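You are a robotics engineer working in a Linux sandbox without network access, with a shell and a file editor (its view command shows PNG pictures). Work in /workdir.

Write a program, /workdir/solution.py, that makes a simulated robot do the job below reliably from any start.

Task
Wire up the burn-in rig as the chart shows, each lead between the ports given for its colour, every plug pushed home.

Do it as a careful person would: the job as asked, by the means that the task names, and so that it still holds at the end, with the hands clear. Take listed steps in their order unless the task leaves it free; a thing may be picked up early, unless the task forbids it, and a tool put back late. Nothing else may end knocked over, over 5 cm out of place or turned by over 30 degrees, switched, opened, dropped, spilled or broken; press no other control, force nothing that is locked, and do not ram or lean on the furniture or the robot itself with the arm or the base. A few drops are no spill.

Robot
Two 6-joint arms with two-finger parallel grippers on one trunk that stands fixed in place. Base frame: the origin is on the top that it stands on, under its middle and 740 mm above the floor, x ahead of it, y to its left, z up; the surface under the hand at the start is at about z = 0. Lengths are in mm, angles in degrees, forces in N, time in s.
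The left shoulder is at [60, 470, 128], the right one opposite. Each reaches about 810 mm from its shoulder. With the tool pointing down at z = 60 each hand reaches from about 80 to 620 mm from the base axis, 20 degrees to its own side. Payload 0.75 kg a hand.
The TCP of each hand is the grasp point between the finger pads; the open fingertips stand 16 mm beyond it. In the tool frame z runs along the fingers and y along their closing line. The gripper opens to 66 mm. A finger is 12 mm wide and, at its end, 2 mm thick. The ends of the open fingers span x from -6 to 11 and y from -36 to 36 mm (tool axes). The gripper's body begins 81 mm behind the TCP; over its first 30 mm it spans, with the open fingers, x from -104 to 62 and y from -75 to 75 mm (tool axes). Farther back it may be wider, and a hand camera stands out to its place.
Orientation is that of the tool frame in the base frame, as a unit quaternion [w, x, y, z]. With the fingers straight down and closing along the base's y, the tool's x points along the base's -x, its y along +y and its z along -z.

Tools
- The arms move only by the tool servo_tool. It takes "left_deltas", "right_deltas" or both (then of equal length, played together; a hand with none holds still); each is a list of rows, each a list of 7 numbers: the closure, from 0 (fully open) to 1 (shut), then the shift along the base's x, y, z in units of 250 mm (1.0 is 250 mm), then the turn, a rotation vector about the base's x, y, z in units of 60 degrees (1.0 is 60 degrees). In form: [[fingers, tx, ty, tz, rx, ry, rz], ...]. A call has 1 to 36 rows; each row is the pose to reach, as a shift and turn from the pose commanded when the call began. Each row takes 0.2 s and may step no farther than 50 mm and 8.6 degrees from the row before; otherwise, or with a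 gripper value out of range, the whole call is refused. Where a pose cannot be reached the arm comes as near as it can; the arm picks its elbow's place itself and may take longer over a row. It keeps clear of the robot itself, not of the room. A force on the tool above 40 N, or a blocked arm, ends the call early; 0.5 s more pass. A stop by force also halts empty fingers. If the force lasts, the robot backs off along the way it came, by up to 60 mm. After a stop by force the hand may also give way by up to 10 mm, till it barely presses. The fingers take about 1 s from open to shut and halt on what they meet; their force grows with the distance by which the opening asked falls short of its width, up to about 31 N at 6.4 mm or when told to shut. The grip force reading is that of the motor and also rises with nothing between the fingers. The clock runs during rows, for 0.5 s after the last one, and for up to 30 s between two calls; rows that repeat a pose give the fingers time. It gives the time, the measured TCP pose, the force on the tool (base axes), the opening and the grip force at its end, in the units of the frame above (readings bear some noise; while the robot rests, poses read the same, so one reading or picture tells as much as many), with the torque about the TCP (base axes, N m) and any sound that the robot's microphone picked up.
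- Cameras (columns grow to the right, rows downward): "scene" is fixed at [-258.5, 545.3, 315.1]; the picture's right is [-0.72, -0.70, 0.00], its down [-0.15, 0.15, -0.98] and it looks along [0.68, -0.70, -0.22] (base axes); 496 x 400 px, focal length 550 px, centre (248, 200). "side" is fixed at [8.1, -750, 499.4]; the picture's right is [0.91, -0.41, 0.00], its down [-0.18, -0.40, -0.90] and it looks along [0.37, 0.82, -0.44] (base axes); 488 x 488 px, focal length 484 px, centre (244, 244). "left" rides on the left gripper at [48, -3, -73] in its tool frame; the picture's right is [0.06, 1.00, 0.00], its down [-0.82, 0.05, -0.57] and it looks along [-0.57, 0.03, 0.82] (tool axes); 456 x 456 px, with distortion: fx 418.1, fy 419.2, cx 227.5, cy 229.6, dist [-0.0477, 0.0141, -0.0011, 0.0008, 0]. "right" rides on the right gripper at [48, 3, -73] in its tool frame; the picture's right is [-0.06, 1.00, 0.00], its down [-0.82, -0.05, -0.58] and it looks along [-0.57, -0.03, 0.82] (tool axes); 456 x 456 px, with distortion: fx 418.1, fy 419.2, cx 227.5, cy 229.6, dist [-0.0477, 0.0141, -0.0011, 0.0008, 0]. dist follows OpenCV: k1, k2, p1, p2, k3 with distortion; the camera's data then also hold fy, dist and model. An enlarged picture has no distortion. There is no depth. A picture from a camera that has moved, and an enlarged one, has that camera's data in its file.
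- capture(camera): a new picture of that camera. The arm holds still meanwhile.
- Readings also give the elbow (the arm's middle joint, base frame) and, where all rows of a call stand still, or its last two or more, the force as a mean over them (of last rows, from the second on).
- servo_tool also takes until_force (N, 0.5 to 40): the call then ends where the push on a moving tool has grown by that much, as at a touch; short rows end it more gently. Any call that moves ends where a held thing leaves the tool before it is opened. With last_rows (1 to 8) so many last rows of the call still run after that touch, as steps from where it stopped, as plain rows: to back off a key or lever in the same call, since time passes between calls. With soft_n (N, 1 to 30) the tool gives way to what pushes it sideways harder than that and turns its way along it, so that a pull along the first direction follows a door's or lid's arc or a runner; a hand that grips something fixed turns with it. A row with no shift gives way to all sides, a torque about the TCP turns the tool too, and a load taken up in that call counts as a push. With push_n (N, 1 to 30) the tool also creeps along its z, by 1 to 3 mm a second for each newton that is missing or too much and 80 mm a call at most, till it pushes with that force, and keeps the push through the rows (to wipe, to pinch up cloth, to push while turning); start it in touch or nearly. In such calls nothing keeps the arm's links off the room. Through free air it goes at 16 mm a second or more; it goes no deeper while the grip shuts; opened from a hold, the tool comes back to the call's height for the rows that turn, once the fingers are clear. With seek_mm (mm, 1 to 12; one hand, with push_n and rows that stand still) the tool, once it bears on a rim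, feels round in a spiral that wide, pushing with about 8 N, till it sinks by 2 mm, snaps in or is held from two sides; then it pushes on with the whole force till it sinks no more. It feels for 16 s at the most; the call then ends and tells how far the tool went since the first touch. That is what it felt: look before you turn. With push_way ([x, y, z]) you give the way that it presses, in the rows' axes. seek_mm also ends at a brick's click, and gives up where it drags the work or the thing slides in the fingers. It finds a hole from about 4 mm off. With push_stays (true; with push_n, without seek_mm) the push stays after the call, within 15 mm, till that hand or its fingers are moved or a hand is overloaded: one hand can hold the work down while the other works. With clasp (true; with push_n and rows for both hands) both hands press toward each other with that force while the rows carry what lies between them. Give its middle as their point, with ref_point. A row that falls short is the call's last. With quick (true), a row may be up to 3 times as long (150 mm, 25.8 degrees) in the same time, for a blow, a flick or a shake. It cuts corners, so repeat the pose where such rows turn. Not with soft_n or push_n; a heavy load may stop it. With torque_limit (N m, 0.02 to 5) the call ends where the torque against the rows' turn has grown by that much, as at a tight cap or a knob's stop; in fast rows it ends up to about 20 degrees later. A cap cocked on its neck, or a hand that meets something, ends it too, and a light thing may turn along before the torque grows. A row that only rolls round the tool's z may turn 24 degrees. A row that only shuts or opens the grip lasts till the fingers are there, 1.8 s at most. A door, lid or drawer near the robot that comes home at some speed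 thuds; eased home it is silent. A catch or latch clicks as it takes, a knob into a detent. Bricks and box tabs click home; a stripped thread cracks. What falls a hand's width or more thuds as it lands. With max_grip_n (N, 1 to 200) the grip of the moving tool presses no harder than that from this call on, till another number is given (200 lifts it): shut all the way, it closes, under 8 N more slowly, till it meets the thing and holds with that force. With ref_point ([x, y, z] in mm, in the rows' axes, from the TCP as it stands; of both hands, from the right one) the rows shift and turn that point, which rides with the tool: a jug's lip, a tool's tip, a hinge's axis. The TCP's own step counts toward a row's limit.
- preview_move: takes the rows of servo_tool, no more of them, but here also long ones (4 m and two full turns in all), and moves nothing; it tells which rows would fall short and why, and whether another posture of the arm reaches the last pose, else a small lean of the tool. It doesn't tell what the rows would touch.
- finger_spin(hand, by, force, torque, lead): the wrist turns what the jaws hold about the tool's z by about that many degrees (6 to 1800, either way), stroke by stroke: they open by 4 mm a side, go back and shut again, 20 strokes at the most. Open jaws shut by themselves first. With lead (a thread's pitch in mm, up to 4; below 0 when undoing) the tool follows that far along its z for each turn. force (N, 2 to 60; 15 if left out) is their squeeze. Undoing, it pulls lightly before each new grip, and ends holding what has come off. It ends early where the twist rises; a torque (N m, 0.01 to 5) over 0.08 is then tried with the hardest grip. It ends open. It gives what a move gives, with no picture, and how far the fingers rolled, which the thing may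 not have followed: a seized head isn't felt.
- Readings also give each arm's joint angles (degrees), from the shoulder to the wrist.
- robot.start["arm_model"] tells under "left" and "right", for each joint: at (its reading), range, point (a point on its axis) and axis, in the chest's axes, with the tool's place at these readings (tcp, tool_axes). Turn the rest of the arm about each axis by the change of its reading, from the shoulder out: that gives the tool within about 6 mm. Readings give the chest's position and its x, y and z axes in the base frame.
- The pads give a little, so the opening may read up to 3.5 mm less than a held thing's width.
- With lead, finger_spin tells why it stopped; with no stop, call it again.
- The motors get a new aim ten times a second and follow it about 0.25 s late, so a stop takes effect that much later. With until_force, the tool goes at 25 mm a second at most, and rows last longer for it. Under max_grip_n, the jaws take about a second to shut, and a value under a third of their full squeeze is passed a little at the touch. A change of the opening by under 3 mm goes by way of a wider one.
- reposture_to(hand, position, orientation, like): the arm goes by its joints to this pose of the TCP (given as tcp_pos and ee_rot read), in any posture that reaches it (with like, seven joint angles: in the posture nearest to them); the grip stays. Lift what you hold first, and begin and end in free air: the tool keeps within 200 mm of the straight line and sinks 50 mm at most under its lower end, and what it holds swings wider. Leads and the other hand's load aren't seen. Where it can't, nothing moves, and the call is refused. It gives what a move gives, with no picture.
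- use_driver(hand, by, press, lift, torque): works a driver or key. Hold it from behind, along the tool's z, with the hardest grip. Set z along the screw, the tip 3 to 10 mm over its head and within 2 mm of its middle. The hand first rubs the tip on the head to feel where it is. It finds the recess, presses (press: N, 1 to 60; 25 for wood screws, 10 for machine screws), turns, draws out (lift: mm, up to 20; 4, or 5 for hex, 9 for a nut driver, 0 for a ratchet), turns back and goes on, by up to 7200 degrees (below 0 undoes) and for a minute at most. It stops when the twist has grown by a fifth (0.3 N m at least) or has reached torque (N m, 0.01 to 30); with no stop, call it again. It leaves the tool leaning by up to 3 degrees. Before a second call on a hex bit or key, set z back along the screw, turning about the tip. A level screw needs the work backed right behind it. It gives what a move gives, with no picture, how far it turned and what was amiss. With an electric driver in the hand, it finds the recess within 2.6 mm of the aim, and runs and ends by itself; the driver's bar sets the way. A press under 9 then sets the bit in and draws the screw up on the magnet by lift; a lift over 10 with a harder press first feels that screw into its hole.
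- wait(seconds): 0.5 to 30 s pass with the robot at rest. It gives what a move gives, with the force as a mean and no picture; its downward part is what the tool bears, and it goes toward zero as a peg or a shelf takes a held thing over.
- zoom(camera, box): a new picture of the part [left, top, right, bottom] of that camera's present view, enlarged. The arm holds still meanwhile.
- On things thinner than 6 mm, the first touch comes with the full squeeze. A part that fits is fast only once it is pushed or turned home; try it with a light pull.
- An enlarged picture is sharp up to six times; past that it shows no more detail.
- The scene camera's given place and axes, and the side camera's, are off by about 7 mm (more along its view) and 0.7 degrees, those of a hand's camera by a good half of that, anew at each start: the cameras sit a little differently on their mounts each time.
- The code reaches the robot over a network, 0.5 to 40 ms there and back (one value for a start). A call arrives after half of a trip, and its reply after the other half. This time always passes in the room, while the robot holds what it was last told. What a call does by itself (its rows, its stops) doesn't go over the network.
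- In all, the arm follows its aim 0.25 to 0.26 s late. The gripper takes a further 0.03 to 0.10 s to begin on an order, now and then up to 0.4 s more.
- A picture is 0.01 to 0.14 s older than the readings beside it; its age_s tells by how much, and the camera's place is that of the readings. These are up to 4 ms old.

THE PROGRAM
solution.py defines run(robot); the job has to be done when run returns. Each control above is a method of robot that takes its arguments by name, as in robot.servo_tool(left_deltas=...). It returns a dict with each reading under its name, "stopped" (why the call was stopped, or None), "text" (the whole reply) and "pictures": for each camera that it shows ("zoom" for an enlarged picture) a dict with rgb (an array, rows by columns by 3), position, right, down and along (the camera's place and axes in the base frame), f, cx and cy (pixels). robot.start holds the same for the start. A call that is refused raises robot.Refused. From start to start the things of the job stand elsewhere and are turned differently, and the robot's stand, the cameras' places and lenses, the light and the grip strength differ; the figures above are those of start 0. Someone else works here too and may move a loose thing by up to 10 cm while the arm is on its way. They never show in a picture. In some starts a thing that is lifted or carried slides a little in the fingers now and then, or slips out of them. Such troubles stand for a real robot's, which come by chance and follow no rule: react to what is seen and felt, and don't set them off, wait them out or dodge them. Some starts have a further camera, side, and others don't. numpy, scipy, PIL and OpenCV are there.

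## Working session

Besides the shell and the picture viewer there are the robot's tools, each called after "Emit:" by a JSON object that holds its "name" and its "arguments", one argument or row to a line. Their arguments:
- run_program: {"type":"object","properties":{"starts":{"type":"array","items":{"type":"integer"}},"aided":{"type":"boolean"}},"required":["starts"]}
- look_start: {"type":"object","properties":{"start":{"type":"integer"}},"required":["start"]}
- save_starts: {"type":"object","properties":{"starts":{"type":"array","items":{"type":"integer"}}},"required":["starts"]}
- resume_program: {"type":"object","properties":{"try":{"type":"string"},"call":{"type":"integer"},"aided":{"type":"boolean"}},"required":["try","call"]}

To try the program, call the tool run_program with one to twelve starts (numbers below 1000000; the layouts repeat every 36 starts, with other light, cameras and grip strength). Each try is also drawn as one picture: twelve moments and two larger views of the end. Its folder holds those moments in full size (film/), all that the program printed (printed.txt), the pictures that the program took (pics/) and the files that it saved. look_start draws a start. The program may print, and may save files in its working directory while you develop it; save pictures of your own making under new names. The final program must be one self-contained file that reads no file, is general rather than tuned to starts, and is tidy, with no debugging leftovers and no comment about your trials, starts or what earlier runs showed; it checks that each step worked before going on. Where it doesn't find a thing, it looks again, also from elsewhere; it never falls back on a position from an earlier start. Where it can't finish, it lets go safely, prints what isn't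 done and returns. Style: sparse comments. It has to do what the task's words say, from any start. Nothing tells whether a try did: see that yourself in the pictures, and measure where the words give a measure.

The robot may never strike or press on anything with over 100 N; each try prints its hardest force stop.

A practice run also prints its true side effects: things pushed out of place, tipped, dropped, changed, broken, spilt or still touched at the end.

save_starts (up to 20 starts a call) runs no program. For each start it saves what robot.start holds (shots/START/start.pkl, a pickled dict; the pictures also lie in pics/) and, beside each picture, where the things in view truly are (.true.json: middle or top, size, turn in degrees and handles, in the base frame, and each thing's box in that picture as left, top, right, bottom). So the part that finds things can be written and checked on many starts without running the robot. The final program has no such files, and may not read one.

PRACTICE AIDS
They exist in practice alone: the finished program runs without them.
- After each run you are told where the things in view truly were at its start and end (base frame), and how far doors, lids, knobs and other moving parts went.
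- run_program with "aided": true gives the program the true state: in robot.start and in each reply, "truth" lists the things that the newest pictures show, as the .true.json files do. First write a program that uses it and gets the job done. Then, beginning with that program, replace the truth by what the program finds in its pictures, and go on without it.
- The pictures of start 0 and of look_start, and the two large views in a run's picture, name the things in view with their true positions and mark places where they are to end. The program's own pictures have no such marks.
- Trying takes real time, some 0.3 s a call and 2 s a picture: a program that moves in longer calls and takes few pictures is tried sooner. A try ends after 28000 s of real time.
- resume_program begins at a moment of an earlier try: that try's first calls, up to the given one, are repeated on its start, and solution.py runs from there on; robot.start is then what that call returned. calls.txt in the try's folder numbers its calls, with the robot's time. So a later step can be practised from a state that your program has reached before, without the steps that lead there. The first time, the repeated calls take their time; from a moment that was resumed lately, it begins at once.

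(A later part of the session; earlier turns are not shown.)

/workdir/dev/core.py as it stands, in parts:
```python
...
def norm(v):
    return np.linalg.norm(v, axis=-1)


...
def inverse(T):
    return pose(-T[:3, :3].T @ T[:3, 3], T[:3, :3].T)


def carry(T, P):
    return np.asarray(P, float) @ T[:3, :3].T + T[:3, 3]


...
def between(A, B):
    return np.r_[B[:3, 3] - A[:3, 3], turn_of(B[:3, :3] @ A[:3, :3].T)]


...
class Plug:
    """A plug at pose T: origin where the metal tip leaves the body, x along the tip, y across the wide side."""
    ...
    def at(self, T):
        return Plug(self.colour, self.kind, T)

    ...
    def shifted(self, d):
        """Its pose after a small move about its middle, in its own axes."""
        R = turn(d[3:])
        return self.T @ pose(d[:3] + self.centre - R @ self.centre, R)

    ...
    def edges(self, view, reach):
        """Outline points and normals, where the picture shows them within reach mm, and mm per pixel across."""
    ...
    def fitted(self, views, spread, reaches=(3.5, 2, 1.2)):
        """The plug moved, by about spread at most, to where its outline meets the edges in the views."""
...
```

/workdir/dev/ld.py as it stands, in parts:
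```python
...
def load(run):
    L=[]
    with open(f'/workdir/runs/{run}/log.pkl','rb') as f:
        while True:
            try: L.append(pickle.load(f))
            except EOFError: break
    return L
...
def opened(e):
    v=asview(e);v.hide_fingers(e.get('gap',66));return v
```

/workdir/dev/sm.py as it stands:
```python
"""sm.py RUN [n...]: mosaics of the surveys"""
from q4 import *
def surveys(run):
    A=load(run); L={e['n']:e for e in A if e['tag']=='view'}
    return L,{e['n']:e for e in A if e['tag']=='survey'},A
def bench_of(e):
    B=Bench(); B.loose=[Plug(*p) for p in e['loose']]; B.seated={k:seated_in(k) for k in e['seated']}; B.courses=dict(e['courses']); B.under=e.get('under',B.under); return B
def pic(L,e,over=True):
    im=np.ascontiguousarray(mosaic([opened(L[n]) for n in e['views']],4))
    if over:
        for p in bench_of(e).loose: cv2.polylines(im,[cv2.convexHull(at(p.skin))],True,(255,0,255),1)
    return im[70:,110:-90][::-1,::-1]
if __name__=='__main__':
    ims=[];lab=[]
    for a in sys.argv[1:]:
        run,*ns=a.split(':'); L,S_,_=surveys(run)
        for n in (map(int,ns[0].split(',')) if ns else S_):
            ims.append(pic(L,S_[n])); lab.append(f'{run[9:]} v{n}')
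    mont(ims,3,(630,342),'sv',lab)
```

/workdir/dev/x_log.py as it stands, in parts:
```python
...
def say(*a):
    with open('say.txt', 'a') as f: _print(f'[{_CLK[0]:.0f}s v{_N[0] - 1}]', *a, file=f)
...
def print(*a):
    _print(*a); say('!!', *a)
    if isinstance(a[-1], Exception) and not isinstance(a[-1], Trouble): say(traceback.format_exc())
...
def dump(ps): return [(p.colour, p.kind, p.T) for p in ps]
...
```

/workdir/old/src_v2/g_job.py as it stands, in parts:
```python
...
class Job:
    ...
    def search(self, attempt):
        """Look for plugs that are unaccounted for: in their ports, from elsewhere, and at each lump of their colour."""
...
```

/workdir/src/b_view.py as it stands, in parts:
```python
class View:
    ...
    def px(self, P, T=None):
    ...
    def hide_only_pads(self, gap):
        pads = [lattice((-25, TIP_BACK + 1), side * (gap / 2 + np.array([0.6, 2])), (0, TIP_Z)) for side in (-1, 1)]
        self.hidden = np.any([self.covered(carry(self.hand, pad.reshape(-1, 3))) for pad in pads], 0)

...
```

```bash
cd /workdir && grep -h -B8 "SEATED" runs/023_start111/say.txt | head -60; python3 - <<'E'
import glob,re
import numpy as np
last=[];fails=[]
for f in glob.glob('/workdir/runs/02[0-3]_*/say.txt'):
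    cur=[]
    for l in open(f):
        m=re.search(r'press ([\d.]+) \[\s*([-\d.]+)',l)
        if m: cur.append(float(m.group(2)))
        elif 'push failed' in l: fails.append((f.split('/')[-2],l.split(']')[0],cur)); cur=[]
        elif ' SEATED' in l and 'NOT' not in l and cur: last.append(cur[-1]); cur=[]
        elif 'PLAN' in l: cur=[]
print(len(last),np.percentile(last,[0,5,25,50,75,95,99,100]))
for x in fails: print(x)
E
```

```text
[304s v64]   down [-49.2 -43.3  19. ] [ 0.3 -1.1  3.3 -0.3 -0.1 -0.1] [-3.8  6.7  0.2]
[305s v64]   grip 15.5 16.6 5.2 low 3.8
[306s v64]   grip 2.2 16.0 26.1 low 3.6
[313s v65]   in hand [ 1.3  0.  -0.2  0.   0.3 -0.1]  
[319s v65]   press 3.0 [-4.6 -0.5  0.6  0.   0.2 -0.1] [-8.1  1.7  1.7]
[320s v65]   press 6.0 [-1.2 -0.4  0.5 -0.3  0.4  0.3] [-10.    1.4  -0.1]
[322s v65]   text None ['heard: snap']
[322s v65]   press 9.0 [ 0.9 -0.3  0.3 -0.3  0.3  0.3] [-16.3   2.4   2.2]
[322s v65]   SEATED HUB 1 1
--
[346s v69]   down [-60.9 -82.4  19. ] [-0.1 -0.5  0.2 -0.   0.  -0.1] [ 0.3 -0.7  1.2]
[347s v69]   grip 11.5 12.8 4.5 low 0.0
[348s v69]   grip 2.2 12.2 22.1 low -0.1
[354s v70]   in hand [-0.3 -0.1 -1.1 -0.   1.1 -0. ]  
[361s v70]   press 3.0 [-4.1  1.2 -0.2 -0.   0.5  0.1] [-8.  -1.3  2.3]
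[363s v70]   press 6.0 [-2.6  0.7 -0.3  0.2  0.5 -0.1] [-11.5  -3.   -0.2]
[364s v70]   text None ['heard: snap']
[364s v70]   press 9.0 [ 0.6  0.6 -0.2  0.3  0.9 -0.2] [-16.2  -2.9   1. ]
[364s v70]   SEATED DOCK A IN 2
--
[424s v83]   down [-129.     7.3   19. ] [ 0.4  0.8  0.6  0.2 -0.  -0.1] [0.9 1.4 2.1]
[425s v83]   grip 9.5 10.2 12.0 low -0.2
[426s v83]   grip 2.2 9.9 24.2 low -0.3
[432s v84]   in hand [ 0.2 -0.  -0.7  0.   1.7  0.2]  
[436s v84]   press 3.0 [-7.   0.1 -0.6 -0.2  0.2 -0. ] [-5.9 -1.  -2.5]
[438s v84]   press 6.0 [-4.2  0.5 -0.7 -0.1  0.3 -0. ] [-10.5  -1.2  -1.2]
[439s v84]   text None ['heard: snap']
[439s v84]   press 9.0 [-0.   0.3 -0.7  0.2  0.3 -0.2] [-13.   -0.3  -0.7]
[439s v84]   SEATED LOGGER A 3
--
[475s v91]   down [-84.7  56.1  19. ] [ 0.6  0.3  1.1  0.2  0.1 -0.1] [-1.7 -2.2  1.6]
[478s v91]   grip 9.5 10.2 11.9 low -0.4
[479s v91]   grip 2.2 9.9 23.9 low -0.4
[486s v92]   in hand [-0.2 -0.1 -0.7  0.   1.4  0.4]  
[490s v92]   press 3.0 [-8.8  0.3 -0.7  0.1  0.5 -0.2] [-4.6 -1.  -1.7]
[491s v92]   press 6.0 [-4.1  0.4 -0.7  0.2  0.6 -0.4] [-11.1  -2.2  -0.1]
[493s v92]   text None ['heard: snap']
[493s v92]   press 9.0 [ 0.3  0.6 -0.8  0.5  0.7 -0.2] [-15.3  -2.1   0.4]
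[493s v92]   SEATED DOCK A SENSE 4
--
[658s v123]   press 15.0 [ 4.2 -0.1 -2.6 -0.3  0.5  0.3] [-9.2 -5.  -8.5]
[658s v123]   !! push failed
[660s v124]   in hand [-0.7  0.   0.4 -0.  -3.1  0.1]  
[664s v124]   press 3.0 [-2.  -0.3 -1.6 -0.2  0.2  0.2] [-6.1  1.9 -1.1]
[665s v124]   press 6.0 [ 0.9 -0.2 -1.7 -0.2  0.4  0.2] [-11.6   2.1  -1.1]
[667s v124]   press 9.0 [ 1.6 -0.1 -1.7 -0.3  0.4  0.5] [-11.8  -0.1  -2. ]
[668s v124]   text None ['heard: snap']
[668s v124]   press 12.0 [ 3.9 -0.2 -1.7 -0.5  0.3  0.7] [-11.5  -1.6  -3.9]
[668s v124]   SEATED SUPPLY OUT 5
[671s v124] PLAN blac(-143,101,-57,m0.00) HUB DC  outlook 4.0 real 1223
[694s v130]   seen left black dc [-113.7, 180.4, 5.9] y-84 r1 p-4 m0.96 f1.00
[702s v131]   pick tilt 25 yaw -84 low 0.8 gap 24.0 run 0 back 0 cost 0.0 harm 0.0
[704s v131]   down [-114.1  184.    19. ] [ 0.6  0.2 -0.1  0.   0.1 -0.1] [-1.6  1.7  1.4]
[705s v131]   grip 10.5 11.8 4.1 low 1.0
[706s v131]   grip 2.2 10.9 25.1 low 1.2
[714s v132]   in hand [0. 0. 0. 0. 0. 0.] !! unsure 
[715s v132]   !! NOT SEATED HUB DC 5
--
[785s v145]   pick tilt 15 yaw -27 low 5.2 gap 22.0 run 0 back 0 cost 0.6 harm 0.3
[787s v145]   down [-51.5 217.8  22.9] [ 0.1 -0.  -0.1  0.1 -0.  -0.4] [-0.8  1.2  1.4]
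288 [-2.1   -0.765 -0.2    0.2    0.7    1.3    1.813  3.9  ]
('023_start128', '[1015s v194', [-8.7, -7.5, -6.5, -4.3, 3.7])
('023_start128', '[1033s v195', [0.6, 0.7, 0.9, 2.9, 10.0])
('023_start128', '[1046s v196', [4.5, 8.5, 9.9, 10.3, 10.4])
('023_start128', '[1062s v197', [4.9, 8.6, 10.1, 10.2, 10.1])
('023_start128', '[1074s v198', [5.8, 8.0, 11.4, 11.5, 11.4])
('022_start12', '[1121s v212', [-7.7, -7.8])
('022_start23', '[565s v102', [-8.2, -7.9])
('022_start23', '[582s v103', [-7.7, -7.6, -7.5, -7.4, -7.6])
('023_start139', '[497s v94', [-5.7, -5.8])
('023_start139', '[514s v95', [-5.4, -5.4, -5.3, -5.1, -5.1])
('023_start139', '[713s v128', [-14.1, -13.9])
('022_start6', '[916s v173', [-6.0, -6.0])
('022_start6', '[929s v174', [-5.7, -5.7])
('023_start134', '[970s v188', [-12.9, -12.8, -12.8, -12.8, -12.8])
('023_start111', '[646s v122', [-2.6, -0.9, 1.3, 2.4, 3.9])
('023_start111', '[658s v123', [-3.4, -0.9, 1.6, 1.9, 4.2])
('023_start111', '[1249s v230', [-5.9, -5.9])
('022_start19', '[242s v44', [-8.8, -8.8])
('022_start19', '[256s v45', [-8.4, -8.4])
('022_start19', '[955s v164', [-8.0, -7.6, -7.6, -7.4, -7.4])
('022_start25', '[745s v139', [-1.1, 1.9, 2.8, 5.4, 5.5])
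('023_start138', '[322s v65', [-8.7, -8.6])
('022_start22', '[236s v43', [-5.3, -5.3, -5.3, -5.3, -4.9])
('022_start22', '[641s v115', [-7.2, -7.2, -7.3, -7.1, -7.2])
```

```bash
cd /workdir && grep -n "v11[5-9]\]\|v12[0-4]\]" runs/023_start111/say.txt | cut -c1-200; grep -n "v13[6-9]\]\|v14[0-2]\]" runs/022_start25/say.txt | cut -c1-200; grep -n "v19[0-9]\]" runs/023_start128/say.txt | cut -c1-200; cd dev; python3 s2.py 023_start111:122,123,124,132 023_start128:194,195,196 022_start25:139,140; cat s2.py
```

```text
98:[599s v117] survey blac(-134,97,-29) yela(-77,268,32) yelc(-122,13,-72) blua(-145,-115,20) bluc(-127,-157,20) whik(-97,-231,15) whik(-83,-276,15) !! missing ['black']
99:[599s v117]   under red<yel:1/1 blu<gre:-1/1
100:[599s v117] PLAN blac(-134,97,-29) SUPPLY OUT  outlook 2.8 real 1050
101:[615s v120]   seen left black dc [-134.2, 97.0, 5.0] y-29 r-6 p-1 m0.88 f0.94
102:[622s v121]   pick tilt 25 yaw -29 low 0.8 gap 24.0 run 18 back 0 cost 0.8 harm 0.0
103:[625s v121]   down [-121.7   90.    19. ] [ 0.5  0.2  0.1 -0.   0.3  0.1] [-2.2  2.6  0.2]
104:[628s v121]   grip 10.5 11.5 9.2 low 0.5
105:[629s v121]   grip 2.2 10.9 26.1 low 0.5
106:[635s v122]   in hand [-1.2  0.1 -2.5  0.   3.3  0.2]  
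107:[641s v122]   press 3.0 [-2.6  0.9  0.2 -0.3  0.2  0.6] [-10.7   2.7   2.8]
108:[642s v122]   press 6.0 [-0.9 -0.3 -3.   0.1  0.6  0. ] [-6.7 -2.4 -3.8]
109:[644s v122]   press 9.0 [ 1.3 -0.4 -3.1 -0.3  0.5  0.1] [-9.3 -2.6 -4.6]
110:[645s v122]   press 12.0 [ 2.4 -0.4 -3.1 -0.4  0.4  0.1] [-11.1  -4.3  -6.3]
111:[646s v122]   press 15.0 [ 3.9 -0.4 -3.2 -0.4  0.4  0.1] [-10.9  -6.8  -9.3]
112:[646s v122]   !! push failed
113:[648s v123]   in hand [-0.6  0.  -0.1 -0.  -0.1  0.1]  
114:[652s v123]   press 3.0 [-3.4 -0.3  0.9 -0.4 -0.   0. ] [-6.3  1.8  0.4]
115:[654s v123]   press 6.0 [-0.9 -0.3 -2.7 -0.1  0.6  0.2] [-5.7 -0.4 -3.9]
116:[655s v123]   press 9.0 [ 1.6 -0.4 -2.6 -0.2  0.5  0.1] [-11.2  -1.   -4.9]
117:[656s v123]   press 12.0 [ 1.9 -0.5 -2.8 -0.3  0.6  0.2] [-13.   -2.3  -5.2]
118:[658s v123]   press 15.0 [ 4.2 -0.1 -2.6 -0.3  0.5  0.3] [-9.2 -5.  -8.5]
119:[658s v123]   !! push failed
120:[660s v124]   in hand [-0.7  0.   0.4 -0.  -3.1  0.1]  
121:[664s v124]   press 3.0 [-2.  -0.3 -1.6 -0.2  0.2  0.2] [-6.1  1.9 -1.1]
122:[665s v124]   press 6.0 [ 0.9 -0.2 -1.7 -0.2  0.4  0.2] [-11.6   2.1  -1.1]
123:[667s v124]   press 9.0 [ 1.6 -0.1 -1.7 -0.3  0.4  0.5] [-11.8  -0.1  -2. ]
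124:[668s v124]   text None ['heard: snap']
125:[668s v124]   press 12.0 [ 3.9 -0.2 -1.7 -0.5  0.3  0.7] [-11.5  -1.6  -3.9]
126:[668s v124]   SEATED SUPPLY OUT 5
127:[671s v124] PLAN blac(-143,101,-57,m0.00) HUB DC  outlook 4.0 real 1223
96:[711s v137]   seen left black dc [-108.2, 109.4, 5.1] y2 r-8 p2 m0.74 f0.94
97:[717s v138]   pick tilt 15 yaw 2 low 0.8 gap 22.0 run 18 back 0 cost 2.1 harm 1.0
98:[721s v138]   down [-91.1 111.1  18.5] [ 0.8 -0.5  1.1 -0.1  0.   0.2] [ 0.1 -1.7  1.6]
99:[723s v138]   grip 10.5 11.7 5.8 low 0.4
100:[724s v138]   grip 2.2 10.9 31.7 low 0.4
101:[729s v139]   in hand [ 0.7 -0.   1.2  0.  -1.1 -0. ]  
102:[740s v139]   press 3.0 [-1.1 -0.1  1.1 -0.5  0.1 -0.1] [-2.6 -0.2 -0.4]
103:[741s v139]   press 6.0 [ 1.9  0.1  1.2 -0.5  0.2  0. ] [-11.    1.   -0.9]
104:[742s v139]   press 9.0 [ 2.8  0.1  1.1 -0.5  0.5  0.1] [-10.9  -0.5  -1.4]
105:[744s v139]   press 12.0 [ 5.4  0.2  1.  -0.7  0.4  0.4] [-14.5  -2.8   3.3]
106:[745s v139]   press 15.0 [ 5.5  0.2  1.  -0.7  0.4  0.3] [-20.3  -1.5   2.6]
107:[745s v139]   !! push failed
108:[747s v140]   in hand [-4.3  0.3 -2.3  0.  -8.7 -0.4]  !! slid
109:[748s v140]   !! NOT SEATED HUB DC 3
110:[756s v140]   LAY blac(-176,202,-90,m0.00)
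181:[981s v192]   seen right blue usb-c [-28.0, -205.4, 5.1] y-47 r1 p0 m0.93 f0.96
182:[987s v193]   pick tilt 32 yaw -47 low 0.9 gap 25.0 run 0 back 28.5 cost 1.5 harm 0.8
183:[991s v193]   down [ -35.1 -197.6   19.1] [-0.7  2.8  2.7  0.4 -0.2  0.2] [-2.4  2.8  7.7]
184:[992s v193]   grip 11.5 12.9 3.2 low 1.5
185:[993s v193]   grip 2.2 12.0 18.9 low 1.3
186:[999s v194]   in hand [ 1.2 -0.1  1.8 -0.   0.7  0.1]  
187:[1010s v194]   press 3.0 [-8.7  1.9 -4.1 -0.1  1.   0.1] [-19.9  -2.2   2.1]
188:[1011s v194]   press 6.0 [-7.5  1.4 -3.5  0.1  0.8 -0.1] [-22.5  -1.2   1.8]
189:[1013s v194]   press 9.0 [-6.5  1.  -3.2  0.1  0.8 -0.2] [-26.   -1.8   1.2]
190:[1014s v194]   press 12.0 [-4.3  1.  -1.8  0.1  0.5  0. ] [-26.2  -0.8   2.1]
191:[1015s v194]   press 15.0 [ 3.7  0.1  3.5  0.6 -0.2  0.1] [-23.2  -0.2   5.7]
192:[1015s v194]   !! push failed
193:[1017s v195]   in hand [-3.8  0.2 -1.6  0.  -6.7 -0.3]  !! slid
194:[1028s v195]   press 3.0 [ 0.6 -0.8  1.5 -0.1  0.4 -0. ] [-13.7  -1.9   6.1]
195:[1029s v195]   press 6.0 [ 0.7 -0.6  1.5  0.2  0.5 -0.4] [-16.7  -2.7   4.8]
196:[1030s v195]   press 9.0 [ 0.9 -0.3  1.7  0.2  0.5 -0.2] [-19.6  -3.    5.4]
197:[1032s v195]   press 12.0 [ 2.9 -0.6  3.   0.3  0.3 -0.5] [-19.1  -1.9   8.2]
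198:[1033s v195]   press 15.0 [10.  -1.3  7.9  0.6 -0.9 -0.7] [-11.7   2.    4.5]
199:[1033s v195]   !! push failed
200:[1035s v196]   in hand [-0.3 -0.1  0.4  0.  -2.5  0. ]  
201:[1041s v196]   press 3.0 [ 4.5 -1.9  1.8  0.3 -0.1 -0.4] [-3.3 -1.6 -0.4]
202:[1042s v196]   press 6.0 [ 8.5 -4.7  2.7 -0.  -0.3 -0.6] [-3.1 -2.2  0.5]
203:[1043s v196]   press 9.0 [ 9.9 -5.8  3.2  0.1 -0.5 -1.1] [-1.5 -1.   0.1]
204:[1045s v196]   press 12.0 [10.3 -6.   3.3  0.2 -0.4 -0.9] [-10.5  -3.   -0.9]
205:[1046s v196]   press 15.0 [10.4 -6.   3.3  0.2 -0.4 -1. ] [-17.   -2.5   2.6]
206:[1046s v196]   !! push failed
207:[1048s v197]   in hand [-0.2  0.  -0.3  0.  -0.2  0. ]  
208:[1057s v197]   press 3.0 [ 4.9 -0.2  2.5  0.  -0.4 -0.2] [-2.7 -3.  -0.1]
209:[1058s v197]   press 6.0 [ 8.6 -3.2  3.4  0.1 -0.4 -0.4] [-2.9 -1.7 -0.1]
210:[1059s v197]   press 9.0 [10.1 -4.5  4.   0.1 -0.6 -0.9] [-8.5 -3.8  0.6]
211:[1060s v197]   press 12.0 [10.2 -4.4  4.   0.3 -0.5 -0.6] [-10.5  -2.5  -0.4]
212:[1062s v197]   press 15.0 [10.1 -4.4  3.9  0.2 -0.4 -0.8] [-14.8  -2.7   2.3]
213:[1062s v197]   !! push failed
214:[1064s v198]   in hand [  2.6   0.    5.3   0.  -11.4  -0.1]  !! slid
215:[1068s v198]   press 3.0 [ 5.8 -2.4  1.8  0.1 -0.3 -0.3] [-3.7 -2.2  0.5]
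216:[1070s v198]   press 6.0 [ 8.  -3.8  2.9  0.  -0.4 -0.5] [-2.8 -1.5 -0.5]
217:[1071s v198]   press 9.0 [11.4 -7.   3.5  0.2 -0.8 -0.8] [-5.  -1.7  0.4]
218:[1072s v198]   press 12.0 [11.5 -7.   3.5  0.3 -0.7 -0.5] [-8.  -1.2  0.2]
219:[1074s v198]   press 15.0 [11.4 -7.   3.6  0.3 -0.6 -0.7] [-11.1   0.7  -3.5]
220:[1074s v198]   !! push failed
221:[1077s v198]   !! NOT SEATED LOGGER USB 9
222:[1082s v198]   LAY bluc(-45,-172,-38,m0.00)
from r7 import *
ims=[];lab=[]
for a in sys.argv[1:]:
    run,ns=a.split(':'); A=load(run if '_' in run else '013_start'+run); L={e['n']:e for e in A if e['tag']=='view'}; H={e['n']:e for e in A if e['tag']=='inhand'}
    for n in map(int,ns.split(',')):
        v=opened(L[n]); h=H[n]; im=cv2.resize((v.rgb[20:270,103:353]*1.5).clip(0,255).astype(np.uint8),None,fx=2,fy=2)
        for T,col in ((h['before'],(0,255,0)),(h['after'],(255,0,255))):
            p=Plug(h['colour'],h['kind'],v.hand@T); P,_=p.outline(carry(inverse(p.T),v.T[:3,3]),1.5)
            for q in (v.px(carry(p.T,P))-[103,20])*2+.5: cv2.circle(im,(int(q[0]),int(q[1])),1,col,-1)
        ims.append(im); lab.append(f'{run}:{n}')
mont(ims,4,470,'sv',lab)
```

View /workdir/v/sv.png

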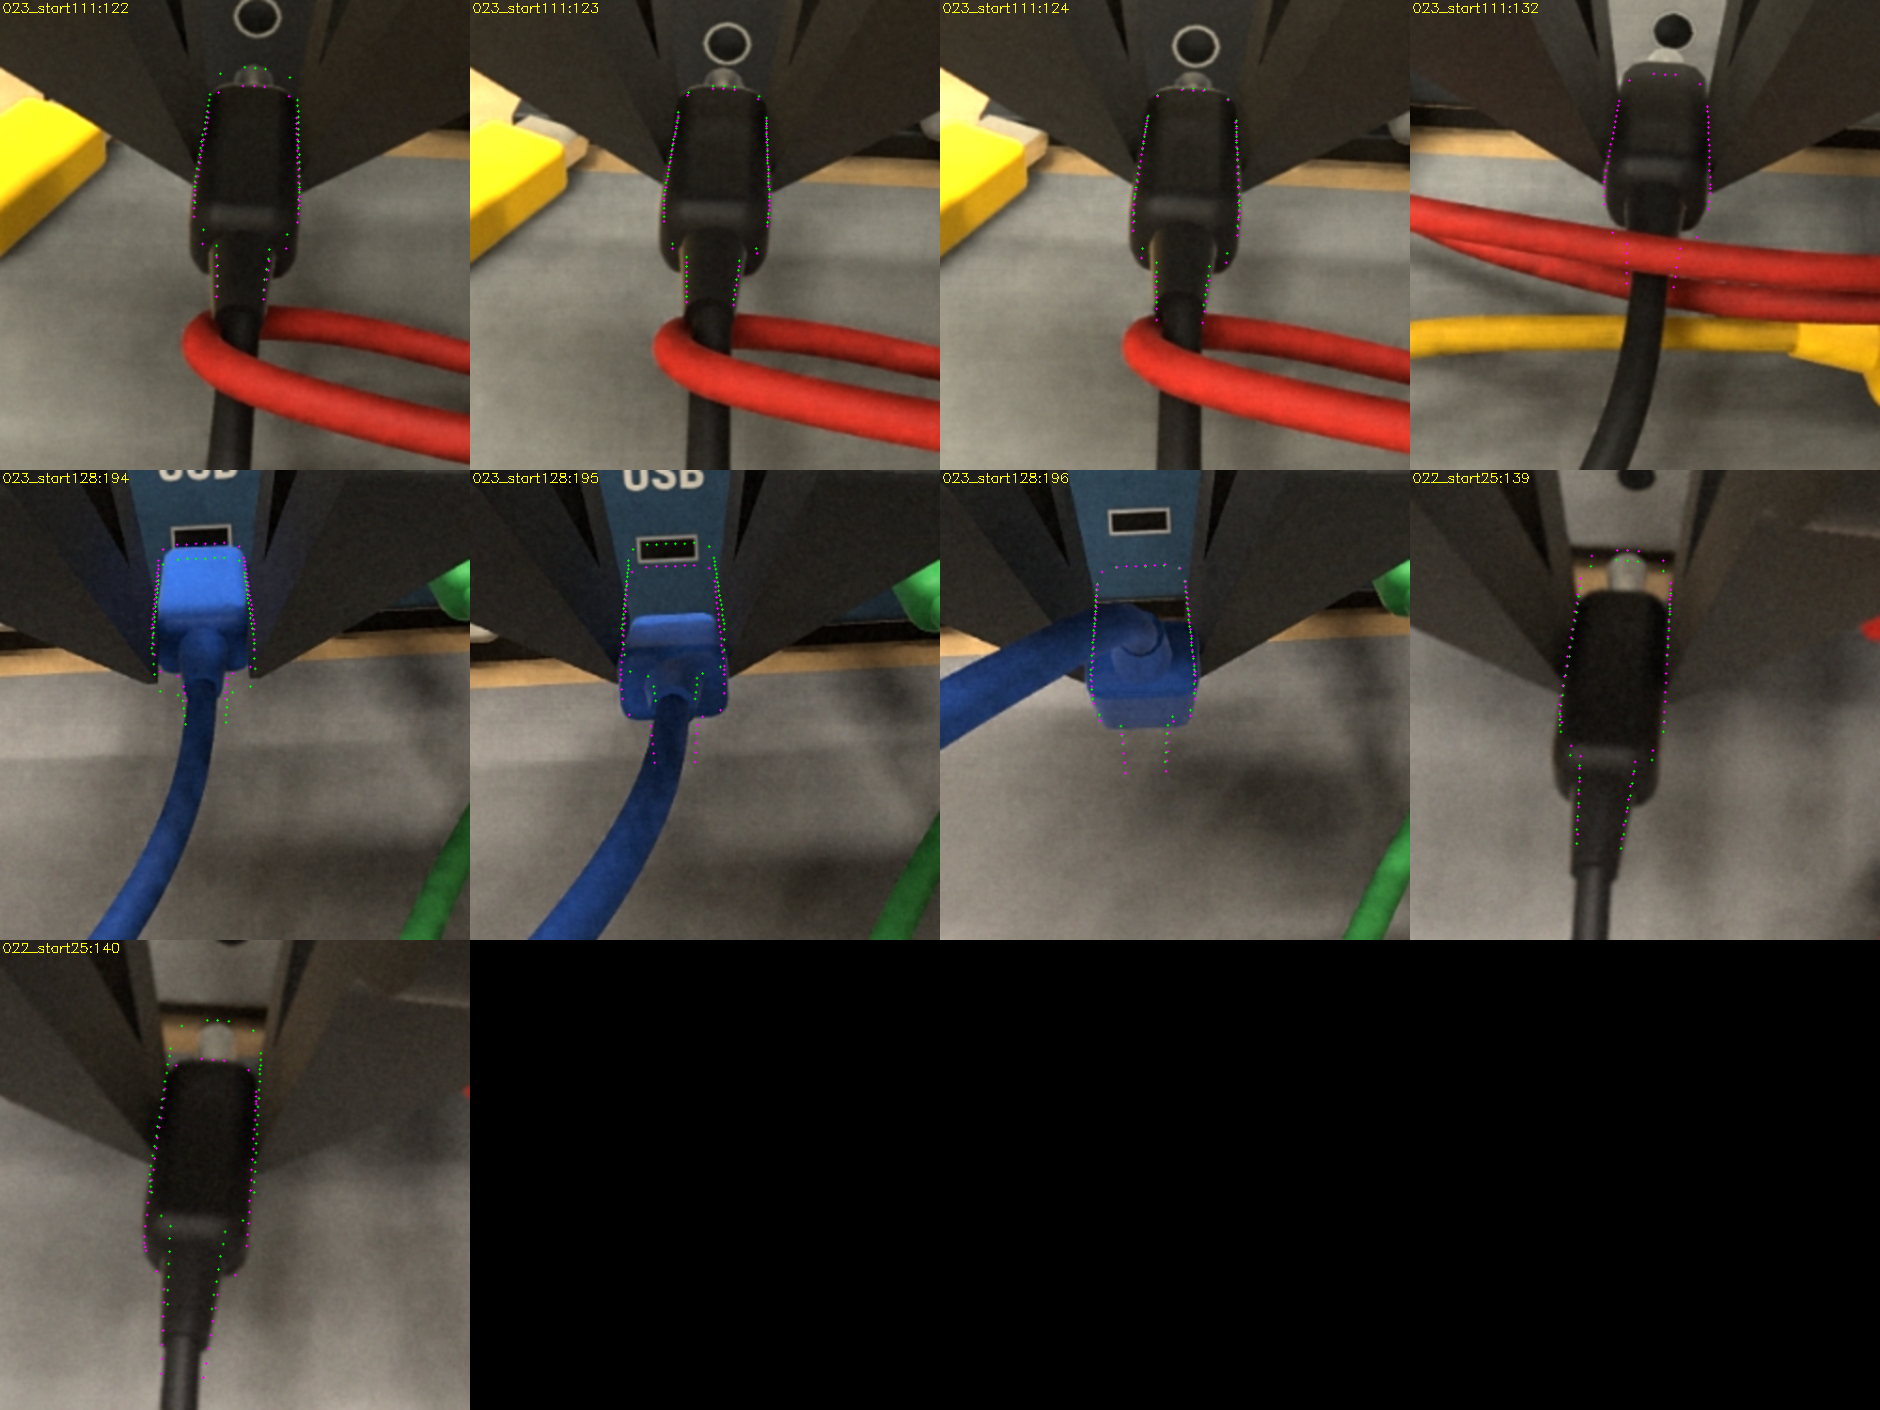

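```bash
cd /workdir/dev && cat r7.py | head -40; cat > s9.py <<'E'
from r7 import *
import glob
out=[]
for d in sorted(glob.glob('/workdir/runs/02[23]_*'))[int(sys.argv[1])::2]:
    run=d.split('/')[-1]; A=load(run); L={e['n']:e for e in A if e['tag']=='view'}
    for h in [e for e in A if e['tag']=='inhand']:
        v=opened(L[h['n']]); v.hide_only_pads(L[h['n']]['gap']); held=Plug(h['colour'],h['kind'],h['before'])
        fits=[]
        for pitch, slide in product((0, -14, 14), (0, -3, 3)):
            guess = held.at(v.hand @ held.shifted(np.array([slide, 0, slide, 0, pitch, 0])))
            p=guess.fitted([v], [1.5, 0.5, 1.5, 1, 6, 1], (3, 1.5, 0.8))
            P,N,uv,n=p.edges(v,0.8); miss=((v.px(carry(p.T,P))-uv)*n).sum(1); ok=(norm(n)>0)&(abs(miss)<0.5); fr=N[:,0]>0.4
            fits.append((p.match,p.fill,ok[fr].mean() if fr.any() else -1,*between(np.eye(4),inverse(held.T)@inverse(v.hand)@p.T)))
        out.append((run,h['n'],h['colour'],np.array(fits)))
pickle.dump(out,open(f'/tmp/inh{sys.argv[1]}.pkl','wb'))
E
(time python3 s9.py 0 & python3 s9.py 1; wait) 2>&1 | tail -5
```

```text
from sm import *
from multiprocessing import Pool
import glob
def groups(run):
    A=load(run); L={e['n']:e for e in A if e['tag']=='view'}; G=[]
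    for e in A:
        if e['tag'] in('survey','clutter') and len(e['views'])>2: G.append(e['views'])
    import re
    for m in re.finditer(r'v(\d+)\] !! moved in inspect',open(f'/workdir/runs/{run}/say.txt').read()): n=int(m[1]); G.append([n-2,n-1,n])
    return L,sorted(G)
def seen(e):
    v=opened(e)
    for p in e['seated']: v.hidden=v.hidden|v.covered(Plug(*p).skin,2)
    return v
def where(V):
    if len(V)>3: return [-200,10],460
    return np.mean([carry(v.T,[0,0,175]) for v in V],0),100
def feats(p,views):
    P = carry(p.T, p.centre + p.core * lattice(np.linspace(-1, 1, 9), *[(-1, 0, 1)] * 2).reshape(-1, 3))
    own = sum(sample(v.paints[p.colour], v.px(P)) @ v.shows(v.px(P)) for v in views)
    bare = sum(sample(v.bare, v.px(P)) @ v.shows(v.px(P)) for v in views)
    spill=[]
    for view in views:
        points, normals = p.outline(carry(inverse(p.T), view.T[:3, 3]), 3)
        uv = view.px(carry(p.T, points + 4.5 * normals)); spill.extend(sample(view.paints[p.colour], uv)[view.shows(uv)])
    Q=carry(p.T,-X*(p.length+np.arange(2,BOOT+7,2))[:,None])
    bt=sum(sample(v.bare,v.px(Q))@v.shows(v.px(Q)) for v in views)/max(sum(v.shows(v.px(Q)).sum() for v in views),1)
    return own/max(own+bare,.5*len(P)),np.mean(spill or [0]),1-bt
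def crop(p,v):
    c=v.px(p.middle-6*p.T[:3,0]); s=v.f[0]/norm(v.T[:3,3]-p.middle); k=150/(70*s)
    M=np.array([[k,0,75-k*c[0]],[0,k,75-k*c[1]]]); im=cv2.warpAffine(v.rgb*1.3,M,(150,150)).clip(0,255).astype(np.uint8)
    P,_=p.outline(carry(inverse(p.T),v.T[:3,3]),2.5)
    for q in v.px(carry(p.T,P))*k+M[:,2]: cv2.circle(im,(int(q[0]),int(q[1])),1,(255,0,255),-1)
    return im
def one(s):
    run=f'013_start{s}'; L,G=groups(run); out=[]; last={}
    for g in G[:45]:
        V=[seen(L[n]) for n in g]; mid,reach=where(V)
        for colour in COLOURS:
            kinds=[PORTS[p][0] for p in CHART[colour] if not any(abs(T[1,3]-PORTS[p][1])<1 for _,_,T in L[g[0]]['seated'])]

real	0m25.764s
user	0m23.162s
sys	0m1.290s
```

```bash
cd /workdir/dev && python3 - <<'E'
import pickle, numpy as np
np.set_printoptions(linewidth=200,suppress=True,precision=2)
O=pickle.load(open('/tmp/inh0.pkl','rb'))+pickle.load(open('/tmp/inh1.pkl','rb'))
print(len(O))
for c in ['black','red','yellow','blue','green','white']:
    F=np.array([f[0] for _,_,k,f in O if k==c]); print(c,len(F),'match',np.percentile(F[:,0],[0,10,50]),'fill',np.percentile(F[:,1],[0,10,50]),'front',np.percentile(F[:,2],[0,10,50]))
for r,n,c,f in O:
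    k=0 if f[0,0]>.65 else np.argmax(f[:,0]+.25*(np.arange(9)==0))
    if f[k,2]<.6 or f[k,0]<.66 or f[k,1]<.8:
        j=np.argmax(f[:,0]+.3*f[:,2])
        print(r,n,c,k,f[k],'|',j,f[j])
E
```

```text
315
black 54 match [0.35 0.59 0.7 ] fill [0.82 1.   1.  ] front [0.75 1.   1.  ]
red 53 match [0.78 0.89 0.98] fill [1. 1. 1.] front [1. 1. 1.]
yellow 51 match [0.74 0.85 0.98] fill [0.9  0.99 1.  ] front [-1.  1.  1.]
blue 59 match [0.2  0.71 0.98] fill [0.13 0.91 0.95] front [0. 1. 1.]
green 50 match [0.56 0.62 0.76] fill [0.99 1.   1.  ] front [1. 1. 1.]
white 48 match [0.61 0.64 0.73] fill [0.   0.11 0.22] front [0.6 1.  1. ]
022_start11 86 white 0 [ 0.83  0.18  1.    0.75 -0.02  1.29  0.02 -0.35  0.25] | 3 [  0.92   0.21   1.    -0.08  -0.05   2.86  -0.04 -13.     0.38]
022_start11 91 white 0 [ 0.84  0.11  1.    0.33  0.    0.68  0.01 -0.05  0.06] | 3 [  0.89   0.13   1.    -0.41  -0.02   2.2   -0.   -12.37   0.17]
022_start16 38 white 0 [ 0.68  0.1   1.    0.5   0.    0.53  0.01  0.4  -0.13] | 0 [ 0.68  0.1   1.    0.5   0.    0.53  0.01  0.4  -0.13]
022_start16 43 white 0 [ 0.66  0.16  1.    0.36 -0.06  0.3   0.01  0.47 -0.14] | 1 [ 0.71  0.18  1.   -0.73 -0.05  0.99 -0.03 -5.17  0.05]
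022_start16 140 green 0 [ 0.63  1.    1.    0.18 -0.01 -0.53  0.    0.63 -0.08] | 3 [ 0.63  1.    1.   -0.49 -0.05  0.5  -0.01 -8.36  0.32]
022_start16 148 green 0 [ 0.6   1.    1.    0.49 -0.04 -0.38 -0.01  1.72 -0.23] | 0 [ 0.6   1.    1.    0.49 -0.04 -0.38 -0.01  1.72 -0.23]
022_start19 25 white 0 [ 0.61  0.19  1.    0.54 -0.04  0.72 -0.01  0.42  0.13] | 3 [  0.66   0.23   1.    -0.34  -0.19   2.29  -0.03 -11.98   0.19]
022_start19 30 white 0 [0.64 0.19 1.   1.06 0.   1.05 0.   0.82 0.14] | 4 [  0.74   0.25   1.    -1.72   0.09   3.77   0.03 -18.74  -0.25]
022_start19 78 green 0 [ 0.56  1.    1.    0.24 -0.05 -0.13 -0.01  0.3  -0.02] | 0 [ 0.56  1.    1.    0.24 -0.05 -0.13 -0.01  0.3  -0.02]
022_start19 145 black 0 [ 0.59  1.    1.    1.13  0.02  1.03 -0.01 -0.17 -0.02] | 0 [ 0.59  1.    1.    1.13  0.02  1.03 -0.01 -0.17 -0.02]
022_start22 135 black 0 [ 0.62  1.    1.    0.71  0.03  0.13 -0.01  0.26 -0.08] | 0 [ 0.62  1.    1.    0.71  0.03  0.13 -0.01  0.26 -0.08]
022_start22 143 black 0 [ 0.63  1.    1.    1.22  0.01  0.75  0.01  0.11 -0.05] | 2 [ 0.64  1.    1.    1.64  0.03  0.41  0.    1.41 -0.07]
022_start22 157 white 0 [ 0.7   0.21  1.    0.2  -0.06  0.58  0.01 -0.3   0.03] | 3 [  0.85   0.23   1.    -0.45  -0.04   2.01  -0.   -12.84   0.11]
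022_start22 165 white 0 [ 0.73  0.22  1.   -0.06 -0.03  0.52  0.   -0.83 -0.1 ] | 3 [  0.75   0.28   1.    -0.64  -0.06   1.72   0.01 -11.53  -0.09]
022_start25 115 black 0 [ 0.64  1.    1.    0.6  -0.05 -0.28  0.    1.1   0.04] | 4 [  0.74   0.99   1.    -2.2   -0.14   2.82  -0.   -17.78   0.19]
022_start25 139 black 0 [ 0.66  0.93  0.8   0.73 -0.01  1.24  0.02 -1.09 -0.01] | 4 [ 1.    1.    1.   -3.54  0.31 -1.35 -0.02 -9.57 -0.4 ]
022_start25 154 black 0 [ 0.35  1.    0.75  0.73  0.25  1.44  0.02 -1.21 -0.12] | 5 [ 0.54  1.    1.    3.18 -0.04  3.84  0.03 -6.89 -0.25]
022_start25 168 black 0 [ 0.56  1.    1.    1.33 -0.02  1.34  0.01 -0.62  0.01] | 0 [ 0.56  1.    1.    1.33 -0.02  1.34  0.01 -0.62  0.01]
022_start25 249 yellow 0 [ 0.74  0.9  -1.    0.23 -0.04 -1.19 -0.03  1.99  0.06] | 1 [ 0.61  0.9   1.   -2.07 -0.15 -0.15  0.01 -5.08  0.19]
022_start25 280 white 0 [ 0.7   0.33  1.    0.28 -0.05  0.44  0.01 -0.25  0.12] | 3 [  0.73   0.41   1.    -0.54  -0.1    1.97   0.01 -12.85   0.03]
022_start25 288 white 0 [ 0.64  0.26  1.   -0.54 -0.08 -0.28 -0.01 -0.54 -0.04] | 3 [ 0.67  0.3   1.   -0.91 -0.07  0.75 -0.01 -9.74  0.01]
022_start6 57 white 0 [ 0.78  0.17  1.   -0.46 -0.08 -0.12  0.   -0.13  0.09] | 0 [ 0.78  0.17  1.   -0.46 -0.08 -0.12  0.   -0.13  0.09]
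022_start6 65 white 0 [ 0.73  0.17  1.   -0.51 -0.05 -0.53 -0.    0.47  0.14] | 4 [  0.79   0.22   1.    -2.47  -0.07   1.92  -0.07 -16.22   0.41]
023_start111 92 green 0 [ 0.64  1.    1.   -0.21 -0.08 -0.69  0.01  1.4   0.39] | 1 [ 0.65  1.    1.   -0.9  -0.08 -0.24 -0.   -2.15  0.42]
023_start111 132 black 0 [ 0.45  1.    1.    0.82 -0.02  1.23  0.   -0.52 -0.03] | 3 [  0.63   1.     1.    -0.12  -0.05   2.58  -0.02 -12.75   0.22]
023_start111 146 black 0 [ 0.56  1.    1.    0.58  0.03 -0.25 -0.    1.6  -0.06] | 0 [ 0.56  1.    1.    0.58  0.03 -0.25 -0.    1.6  -0.06]
023_start111 267 white 0 [ 0.76  0.36  1.    0.02 -0.07  0.51  0.01 -0.15  0.3 ] | 1 [ 0.8   0.42  1.   -0.73 -0.08  0.88 -0.02 -4.42  0.33]
023_start111 275 white 0 [ 0.73  0.41  1.    0.58 -0.08  0.7  -0.    0.02  0.23] | 4 [  0.8    0.56   1.    -1.92  -0.08   3.27  -0.05 -17.19   0.2 ]
023_start121 157 black 0 [0.61 1.   1.   0.72 0.   0.18 0.   0.69 0.13] | 0 [0.61 1.   1.   0.72 0.   0.18 0.   0.69 0.13]
023_start121 178 black 0 [ 0.61  1.    1.    0.85  0.    0.23  0.01  0.89 -0.16] | 0 [ 0.61  1.    1.    0.85  0.    0.23  0.01  0.89 -0.16]
023_start121 211 white 0 [ 0.77  0.27  1.   -0.73 -0.08  0.    0.02 -0.94 -0.  ] | 4 [  0.79   0.34   1.    -2.58  -0.01   2.25  -0.02 -17.29   0.15]
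023_start121 219 white 0 [ 0.77  0.2   1.   -0.67 -0.08 -0.12  0.   -0.6  -0.07] | 0 [ 0.77  0.2   1.   -0.67 -0.08 -0.12  0.   -0.6  -0.07]
023_start134 225 white 0 [ 0.64  0.23  1.   -0.42 -0.11 -0.26 -0.01 -0.11 -0.22] | 4 [  0.72   0.27   1.    -2.41  -0.1    2.17  -0.   -16.94   0.04]
023_start134 230 white 0 [ 0.64  0.16  1.   -0.65 -0.12 -0.32  0.   -0.37  0.03] | 3 [ 0.71  0.21  1.   -1.08 -0.1   0.7   0.   -8.97  0.09]
023_start136 208 white 0 [ 0.89  0.28  1.   -0.18  0.03 -0.25 -0.02  0.49 -0.1 ] | 4 [  0.91   0.34   1.    -1.04  -0.     1.66   0.04 -15.24  -0.15]
023_start136 216 white 0 [ 0.73  0.23  1.   -0.26 -0.05 -0.28  0.01  0.28  0.13] | 0 [ 0.73  0.23  1.   -0.26 -0.05 -0.28  0.01  0.28  0.13]
023_start139 67 black 0 [ 0.59  1.    1.    0.31 -0.03 -0.26 -0.    0.1   0.03] | 0 [ 0.59  1.    1.    0.31 -0.03 -0.26 -0.    0.1   0.03]
023_start139 128 green 0 [ 0.62  1.    1.    0.53 -0.02  0.08 -0.    0.17 -0.01] | 3 [  0.7    1.     1.    -0.59   0.02   1.81  -0.   -12.74  -0.03]
023_start139 129 green 0 [ 0.62  1.    1.    0.25 -0.02 -0.27 -0.    0.53 -0.09] | 3 [  0.65   1.     1.    -0.64  -0.     1.22   0.   -11.41  -0.05]
023_start139 181 white 0 [ 0.74  0.27  1.   -0.7  -0.07  0.24  0.01 -2.13 -0.02] | 1 [ 0.78  0.28  1.   -1.09 -0.05  0.46  0.   -2.98 -0.01]
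023_start139 189 white 0 [ 0.69  0.22  1.   -0.08 -0.06  0.09 -0.02  0.27 -0.1 ] | 3 [  0.86   0.27   1.    -0.74  -0.07   1.48   0.   -12.24   0.03]
023_start142 39 black 0 [ 0.66  1.    1.    0.94 -0.01 -0.17 -0.01  1.86  0.  ] | 0 [ 0.66  1.    1.    0.94 -0.01 -0.17 -0.01  1.86  0.  ]
023_start142 44 black 0 [ 0.56  1.    1.    0.8   0.05 -0.03  0.01  1.52 -0.06] | 0 [ 0.56  1.    1.    0.8   0.05 -0.03  0.01  1.52 -0.06]
023_start142 77 white 0 [ 0.73  0.37  1.    1.39 -0.    1.81  0.   -0.67  0.12] | 3 [  0.75   0.48   1.     0.21  -0.07   3.65  -0.03 -15.11   0.23]
023_start142 82 white 0 [ 0.73  0.32  1.    0.44 -0.07  0.68  0.   -0.03 -0.02] | 3 [  0.81   0.39   1.    -0.24  -0.07   2.06  -0.   -12.47   0.1 ]
022_start12 38 white 0 [ 0.69  0.11  1.   -0.43  0.01  0.67  0.   -2.96 -0.01] | 4 [  0.76   0.19   1.    -2.11   0.02   2.68  -0.05 -17.45   0.19]
022_start12 46 white 0 [ 0.64  0.17  1.   -0.18 -0.07  0.   -0.01 -0.42 -0.18] | 4 [  0.71   0.2    1.    -2.43  -0.12   2.41  -0.05 -17.26   0.19]
022_start18 175 white 0 [ 0.77  0.28  0.83  1.38 -0.06  1.79 -0.   -1.83 -0.02] | 5 [  0.84   0.26   1.     1.48  -0.11   5.53   0.02 -14.03  -0.04]
022_start18 180 white 0 [ 0.63  0.11  0.6  -1.5  -0.1  -1.35  0.03  2.13 -0.05] | 3 [  0.73   0.18   0.6   -2.08  -0.16   2.24   0.04 -13.1    0.08]
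022_start2 96 white 0 [ 0.73  0.24  1.    0.59 -0.01  0.67 -0.02 -0.25  0.14] | 3 [ 0.75  0.32  1.   -0.07 -0.05  1.8  -0.04 -9.79  0.48]
022_start2 101 white 0 [ 0.62  0.28  1.    0.66 -0.06  0.84 -0.02  0.28  0.11] | 2 [ 0.64  0.25  1.    1.03 -0.09  0.65 -0.01  1.58 -0.03]
022_start23 83 white 0 [ 0.78  0.29  1.    0.05 -0.09  0.68  0.02 -0.53 -0.08] | 0 [ 0.78  0.29  1.    0.05 -0.09  0.68  0.02 -0.53 -0.08]
022_start23 88 white 0 [ 0.75  0.2   1.    0.47 -0.04  0.42 -0.01  0.87 -0.08] | 3 [  0.86   0.25   1.    -0.38  -0.05   1.95  -0.01 -11.71   0.21]
022_start23 188 black 0 [ 0.59  1.    1.    0.82 -0.02 -0.31 -0.01  2.08 -0.07] | 3 [  0.64   1.     1.    -0.28  -0.04   2.75   0.02 -13.96   0.11]
022_start4 105 black 0 [0.63 1.   1.   0.98 0.   0.51 0.   0.2  0.02] | 0 [0.63 1.   1.   0.98 0.   0.51 0.   0.2  0.02]
022_start4 181 white 0 [ 0.71  0.15  1.    0.24 -0.05  0.94 -0.   -1.32  0.04] | 3 [  0.79   0.16   0.83  -0.43  -0.08   2.24   0.04 -12.6   -0.13]
022_start4 189 white 0 [ 0.66  0.22  1.    0.36 -0.05  0.83 -0.   -0.57 -0.23] | 3 [  0.74   0.27   1.    -0.32  -0.01   2.15   0.02 -11.95  -0.43]
022_start8 102 white 0 [ 0.71  0.    1.    0.21 -0.06  0.94 -0.02 -0.65  0.31] | 4 [  0.81   0.02   1.    -1.85  -0.11   3.25  -0.06 -16.43   0.35]
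022_start8 110 white 0 [ 0.71  0.    0.8   0.15 -0.04  0.46  0.02  0.4   0.35] | 0 [ 0.71  0.    0.8   0.15 -0.04  0.46  0.02  0.4   0.35]
023_start118 213 white 0 [ 0.68  0.22  1.    0.06 -0.03  0.07 -0.01  0.21  0.09] | 4 [  0.75   0.3    1.    -2.53  -0.02   2.86   0.01 -18.54  -0.2 ]
023_start118 218 white 0 [ 0.64  0.26  1.    0.08 -0.03  0.19  0.01 -0.03 -0.04] | 3 [  0.66   0.28   1.    -0.46  -0.04   1.39  -0.02 -10.68   0.22]
023_start128 137 green 0 [ 0.57  1.    1.    0.35 -0.   -0.15  0.    0.85 -0.23] | 3 [  0.61   1.     1.    -0.52  -0.02   1.24   0.03 -11.63  -0.14]
023_start128 194 blue 0 [ 0.56  1.    1.    1.25 -0.06  1.84 -0.04  0.66  0.07] | 0 [ 0.56  1.    1.    1.25 -0.06  1.84 -0.04  0.66  0.07]
023_start128 195 blue 1 [ 0.81  0.79  1.   -3.77  0.18 -1.62  0.02 -6.66 -0.3 ] | 1 [ 0.81  0.79  1.   -3.77  0.18 -1.62  0.02 -6.66 -0.3 ]
023_start128 196 blue 0 [ 0.71  0.16  1.   -0.28 -0.08  0.36  0.02 -2.52  0.02] | 0 [ 0.71  0.16  1.   -0.28 -0.08  0.36  0.02 -2.52  0.02]
023_start128 197 blue 0 [ 0.68  0.15  0.75 -0.18  0.03 -0.34  0.01 -0.18  0.03] | 5 [  0.74   0.32   1.     2.47  -0.03   4.76   0.04 -10.88   0.02]
023_start128 198 blue 5 [  0.82   0.29   1.     2.65   0.02   5.25   0.01 -11.41  -0.05] | 5 [  0.82   0.29   1.     2.65   0.02   5.25   0.01 -11.41  -0.05]
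023_start128 226 white 0 [ 0.66  0.25  1.    0.74 -0.05  0.96  0.   -0.12 -0.29] | 4 [  0.82   0.29   1.    -2.    -0.09   3.83   0.01 -19.3   -0.1 ]
023_start128 234 white 0 [ 0.62  0.22  1.    0.17 -0.03  0.47  0.01 -0.27 -0.19] | 4 [  0.73   0.25   1.    -2.26  -0.16   3.06  -0.02 -18.43   0.18]
023_start135 116 white 0 [ 0.75  0.13  1.   -0.2  -0.04  0.53 -0.02 -1.33 -0.02] | 4 [  0.78   0.14   1.    -2.13  -0.05   2.82   0.02 -17.38  -0.17]
023_start135 121 white 0 [ 0.82  0.16  1.   -0.43 -0.03  0.33 -0.03 -0.89  0.02] | 0 [ 0.82  0.16  1.   -0.43 -0.03  0.33 -0.03 -0.89  0.02]
023_start135 169 green 0 [ 0.61  1.    1.    0.19 -0.05 -0.58 -0.    0.74  0.07] | 3 [  0.61   1.     1.    -0.76  -0.08   0.97   0.01 -11.38   0.12]
023_start138 85 white 0 [ 0.77  0.29  1.   -0.68 -0.04 -0.46  0.02 -0.05 -0.04] | 1 [ 0.85  0.32  1.   -1.11  0.01 -0.16  0.02 -1.78 -0.  ]
023_start138 90 white 0 [ 0.78  0.27  1.   -0.52 -0.02  0.2   0.01 -1.11 -0.23] | 1 [ 0.79  0.3   1.   -0.98  0.01  0.34  0.   -2.85 -0.04]
023_start138 143 green 0 [ 0.57  1.    1.    0.09  0.03 -0.12 -0.02 -0.35 -0.2 ] | 0 [ 0.57  1.    1.    0.09  0.03 -0.12 -0.02 -0.35 -0.2 ]
023_start138 229 black 0 [ 0.66  1.    1.    0.49  0.01 -0.15  0.01  0.1   0.07] | 4 [  0.66   0.99   1.    -2.34  -0.12   2.73  -0.01 -18.13   0.25]
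023_start138 234 black 0 [ 0.59  1.    1.    0.51  0.21 -0.42 -0.01  2.03 -0.38] | 6 [ 0.65  1.    1.    0.75  0.1  -1.62 -0.01  9.67 -0.09]
023_start141 119 white 0 [ 0.76  0.07  0.83  0.07 -0.13  1.06  0.03 -1.05 -0.04] | 4 [  0.81   0.11   1.    -1.96  -0.07   3.41  -0.03 -17.82   0.32]
023_start141 124 white 0 [ 0.73  0.14  1.    0.59 -0.05  1.09 -0.   -0.17  0.08] | 4 [  0.74   0.22   1.    -1.67   0.06   3.76   0.   -18.84  -0.11]
023_start141 138 green 0 [ 0.64  1.    1.    0.78 -0.01  0.27  0.    0.46 -0.11] | 0 [ 0.64  1.    1.    0.78 -0.01  0.27  0.    0.46 -0.11]
023_start143 66 black 0 [ 0.64  1.    1.    0.86 -0.01  0.15  0.    0.72 -0.04] | 0 [ 0.64  1.    1.    0.86 -0.01  0.15  0.    0.72 -0.04]
023_start143 193 white 0 [ 0.83  0.47  1.   -0.18 -0.08 -0.15  0.01  0.86  0.14] | 0 [ 0.83  0.47  1.   -0.18 -0.08 -0.15  0.01  0.86  0.14]
023_start143 198 white 0 [ 0.76  0.33  1.   -0.5  -0.06 -0.38  0.02 -0.02 -0.06] | 0 [ 0.76  0.33  1.   -0.5  -0.06 -0.38  0.02 -0.02 -0.06]
```

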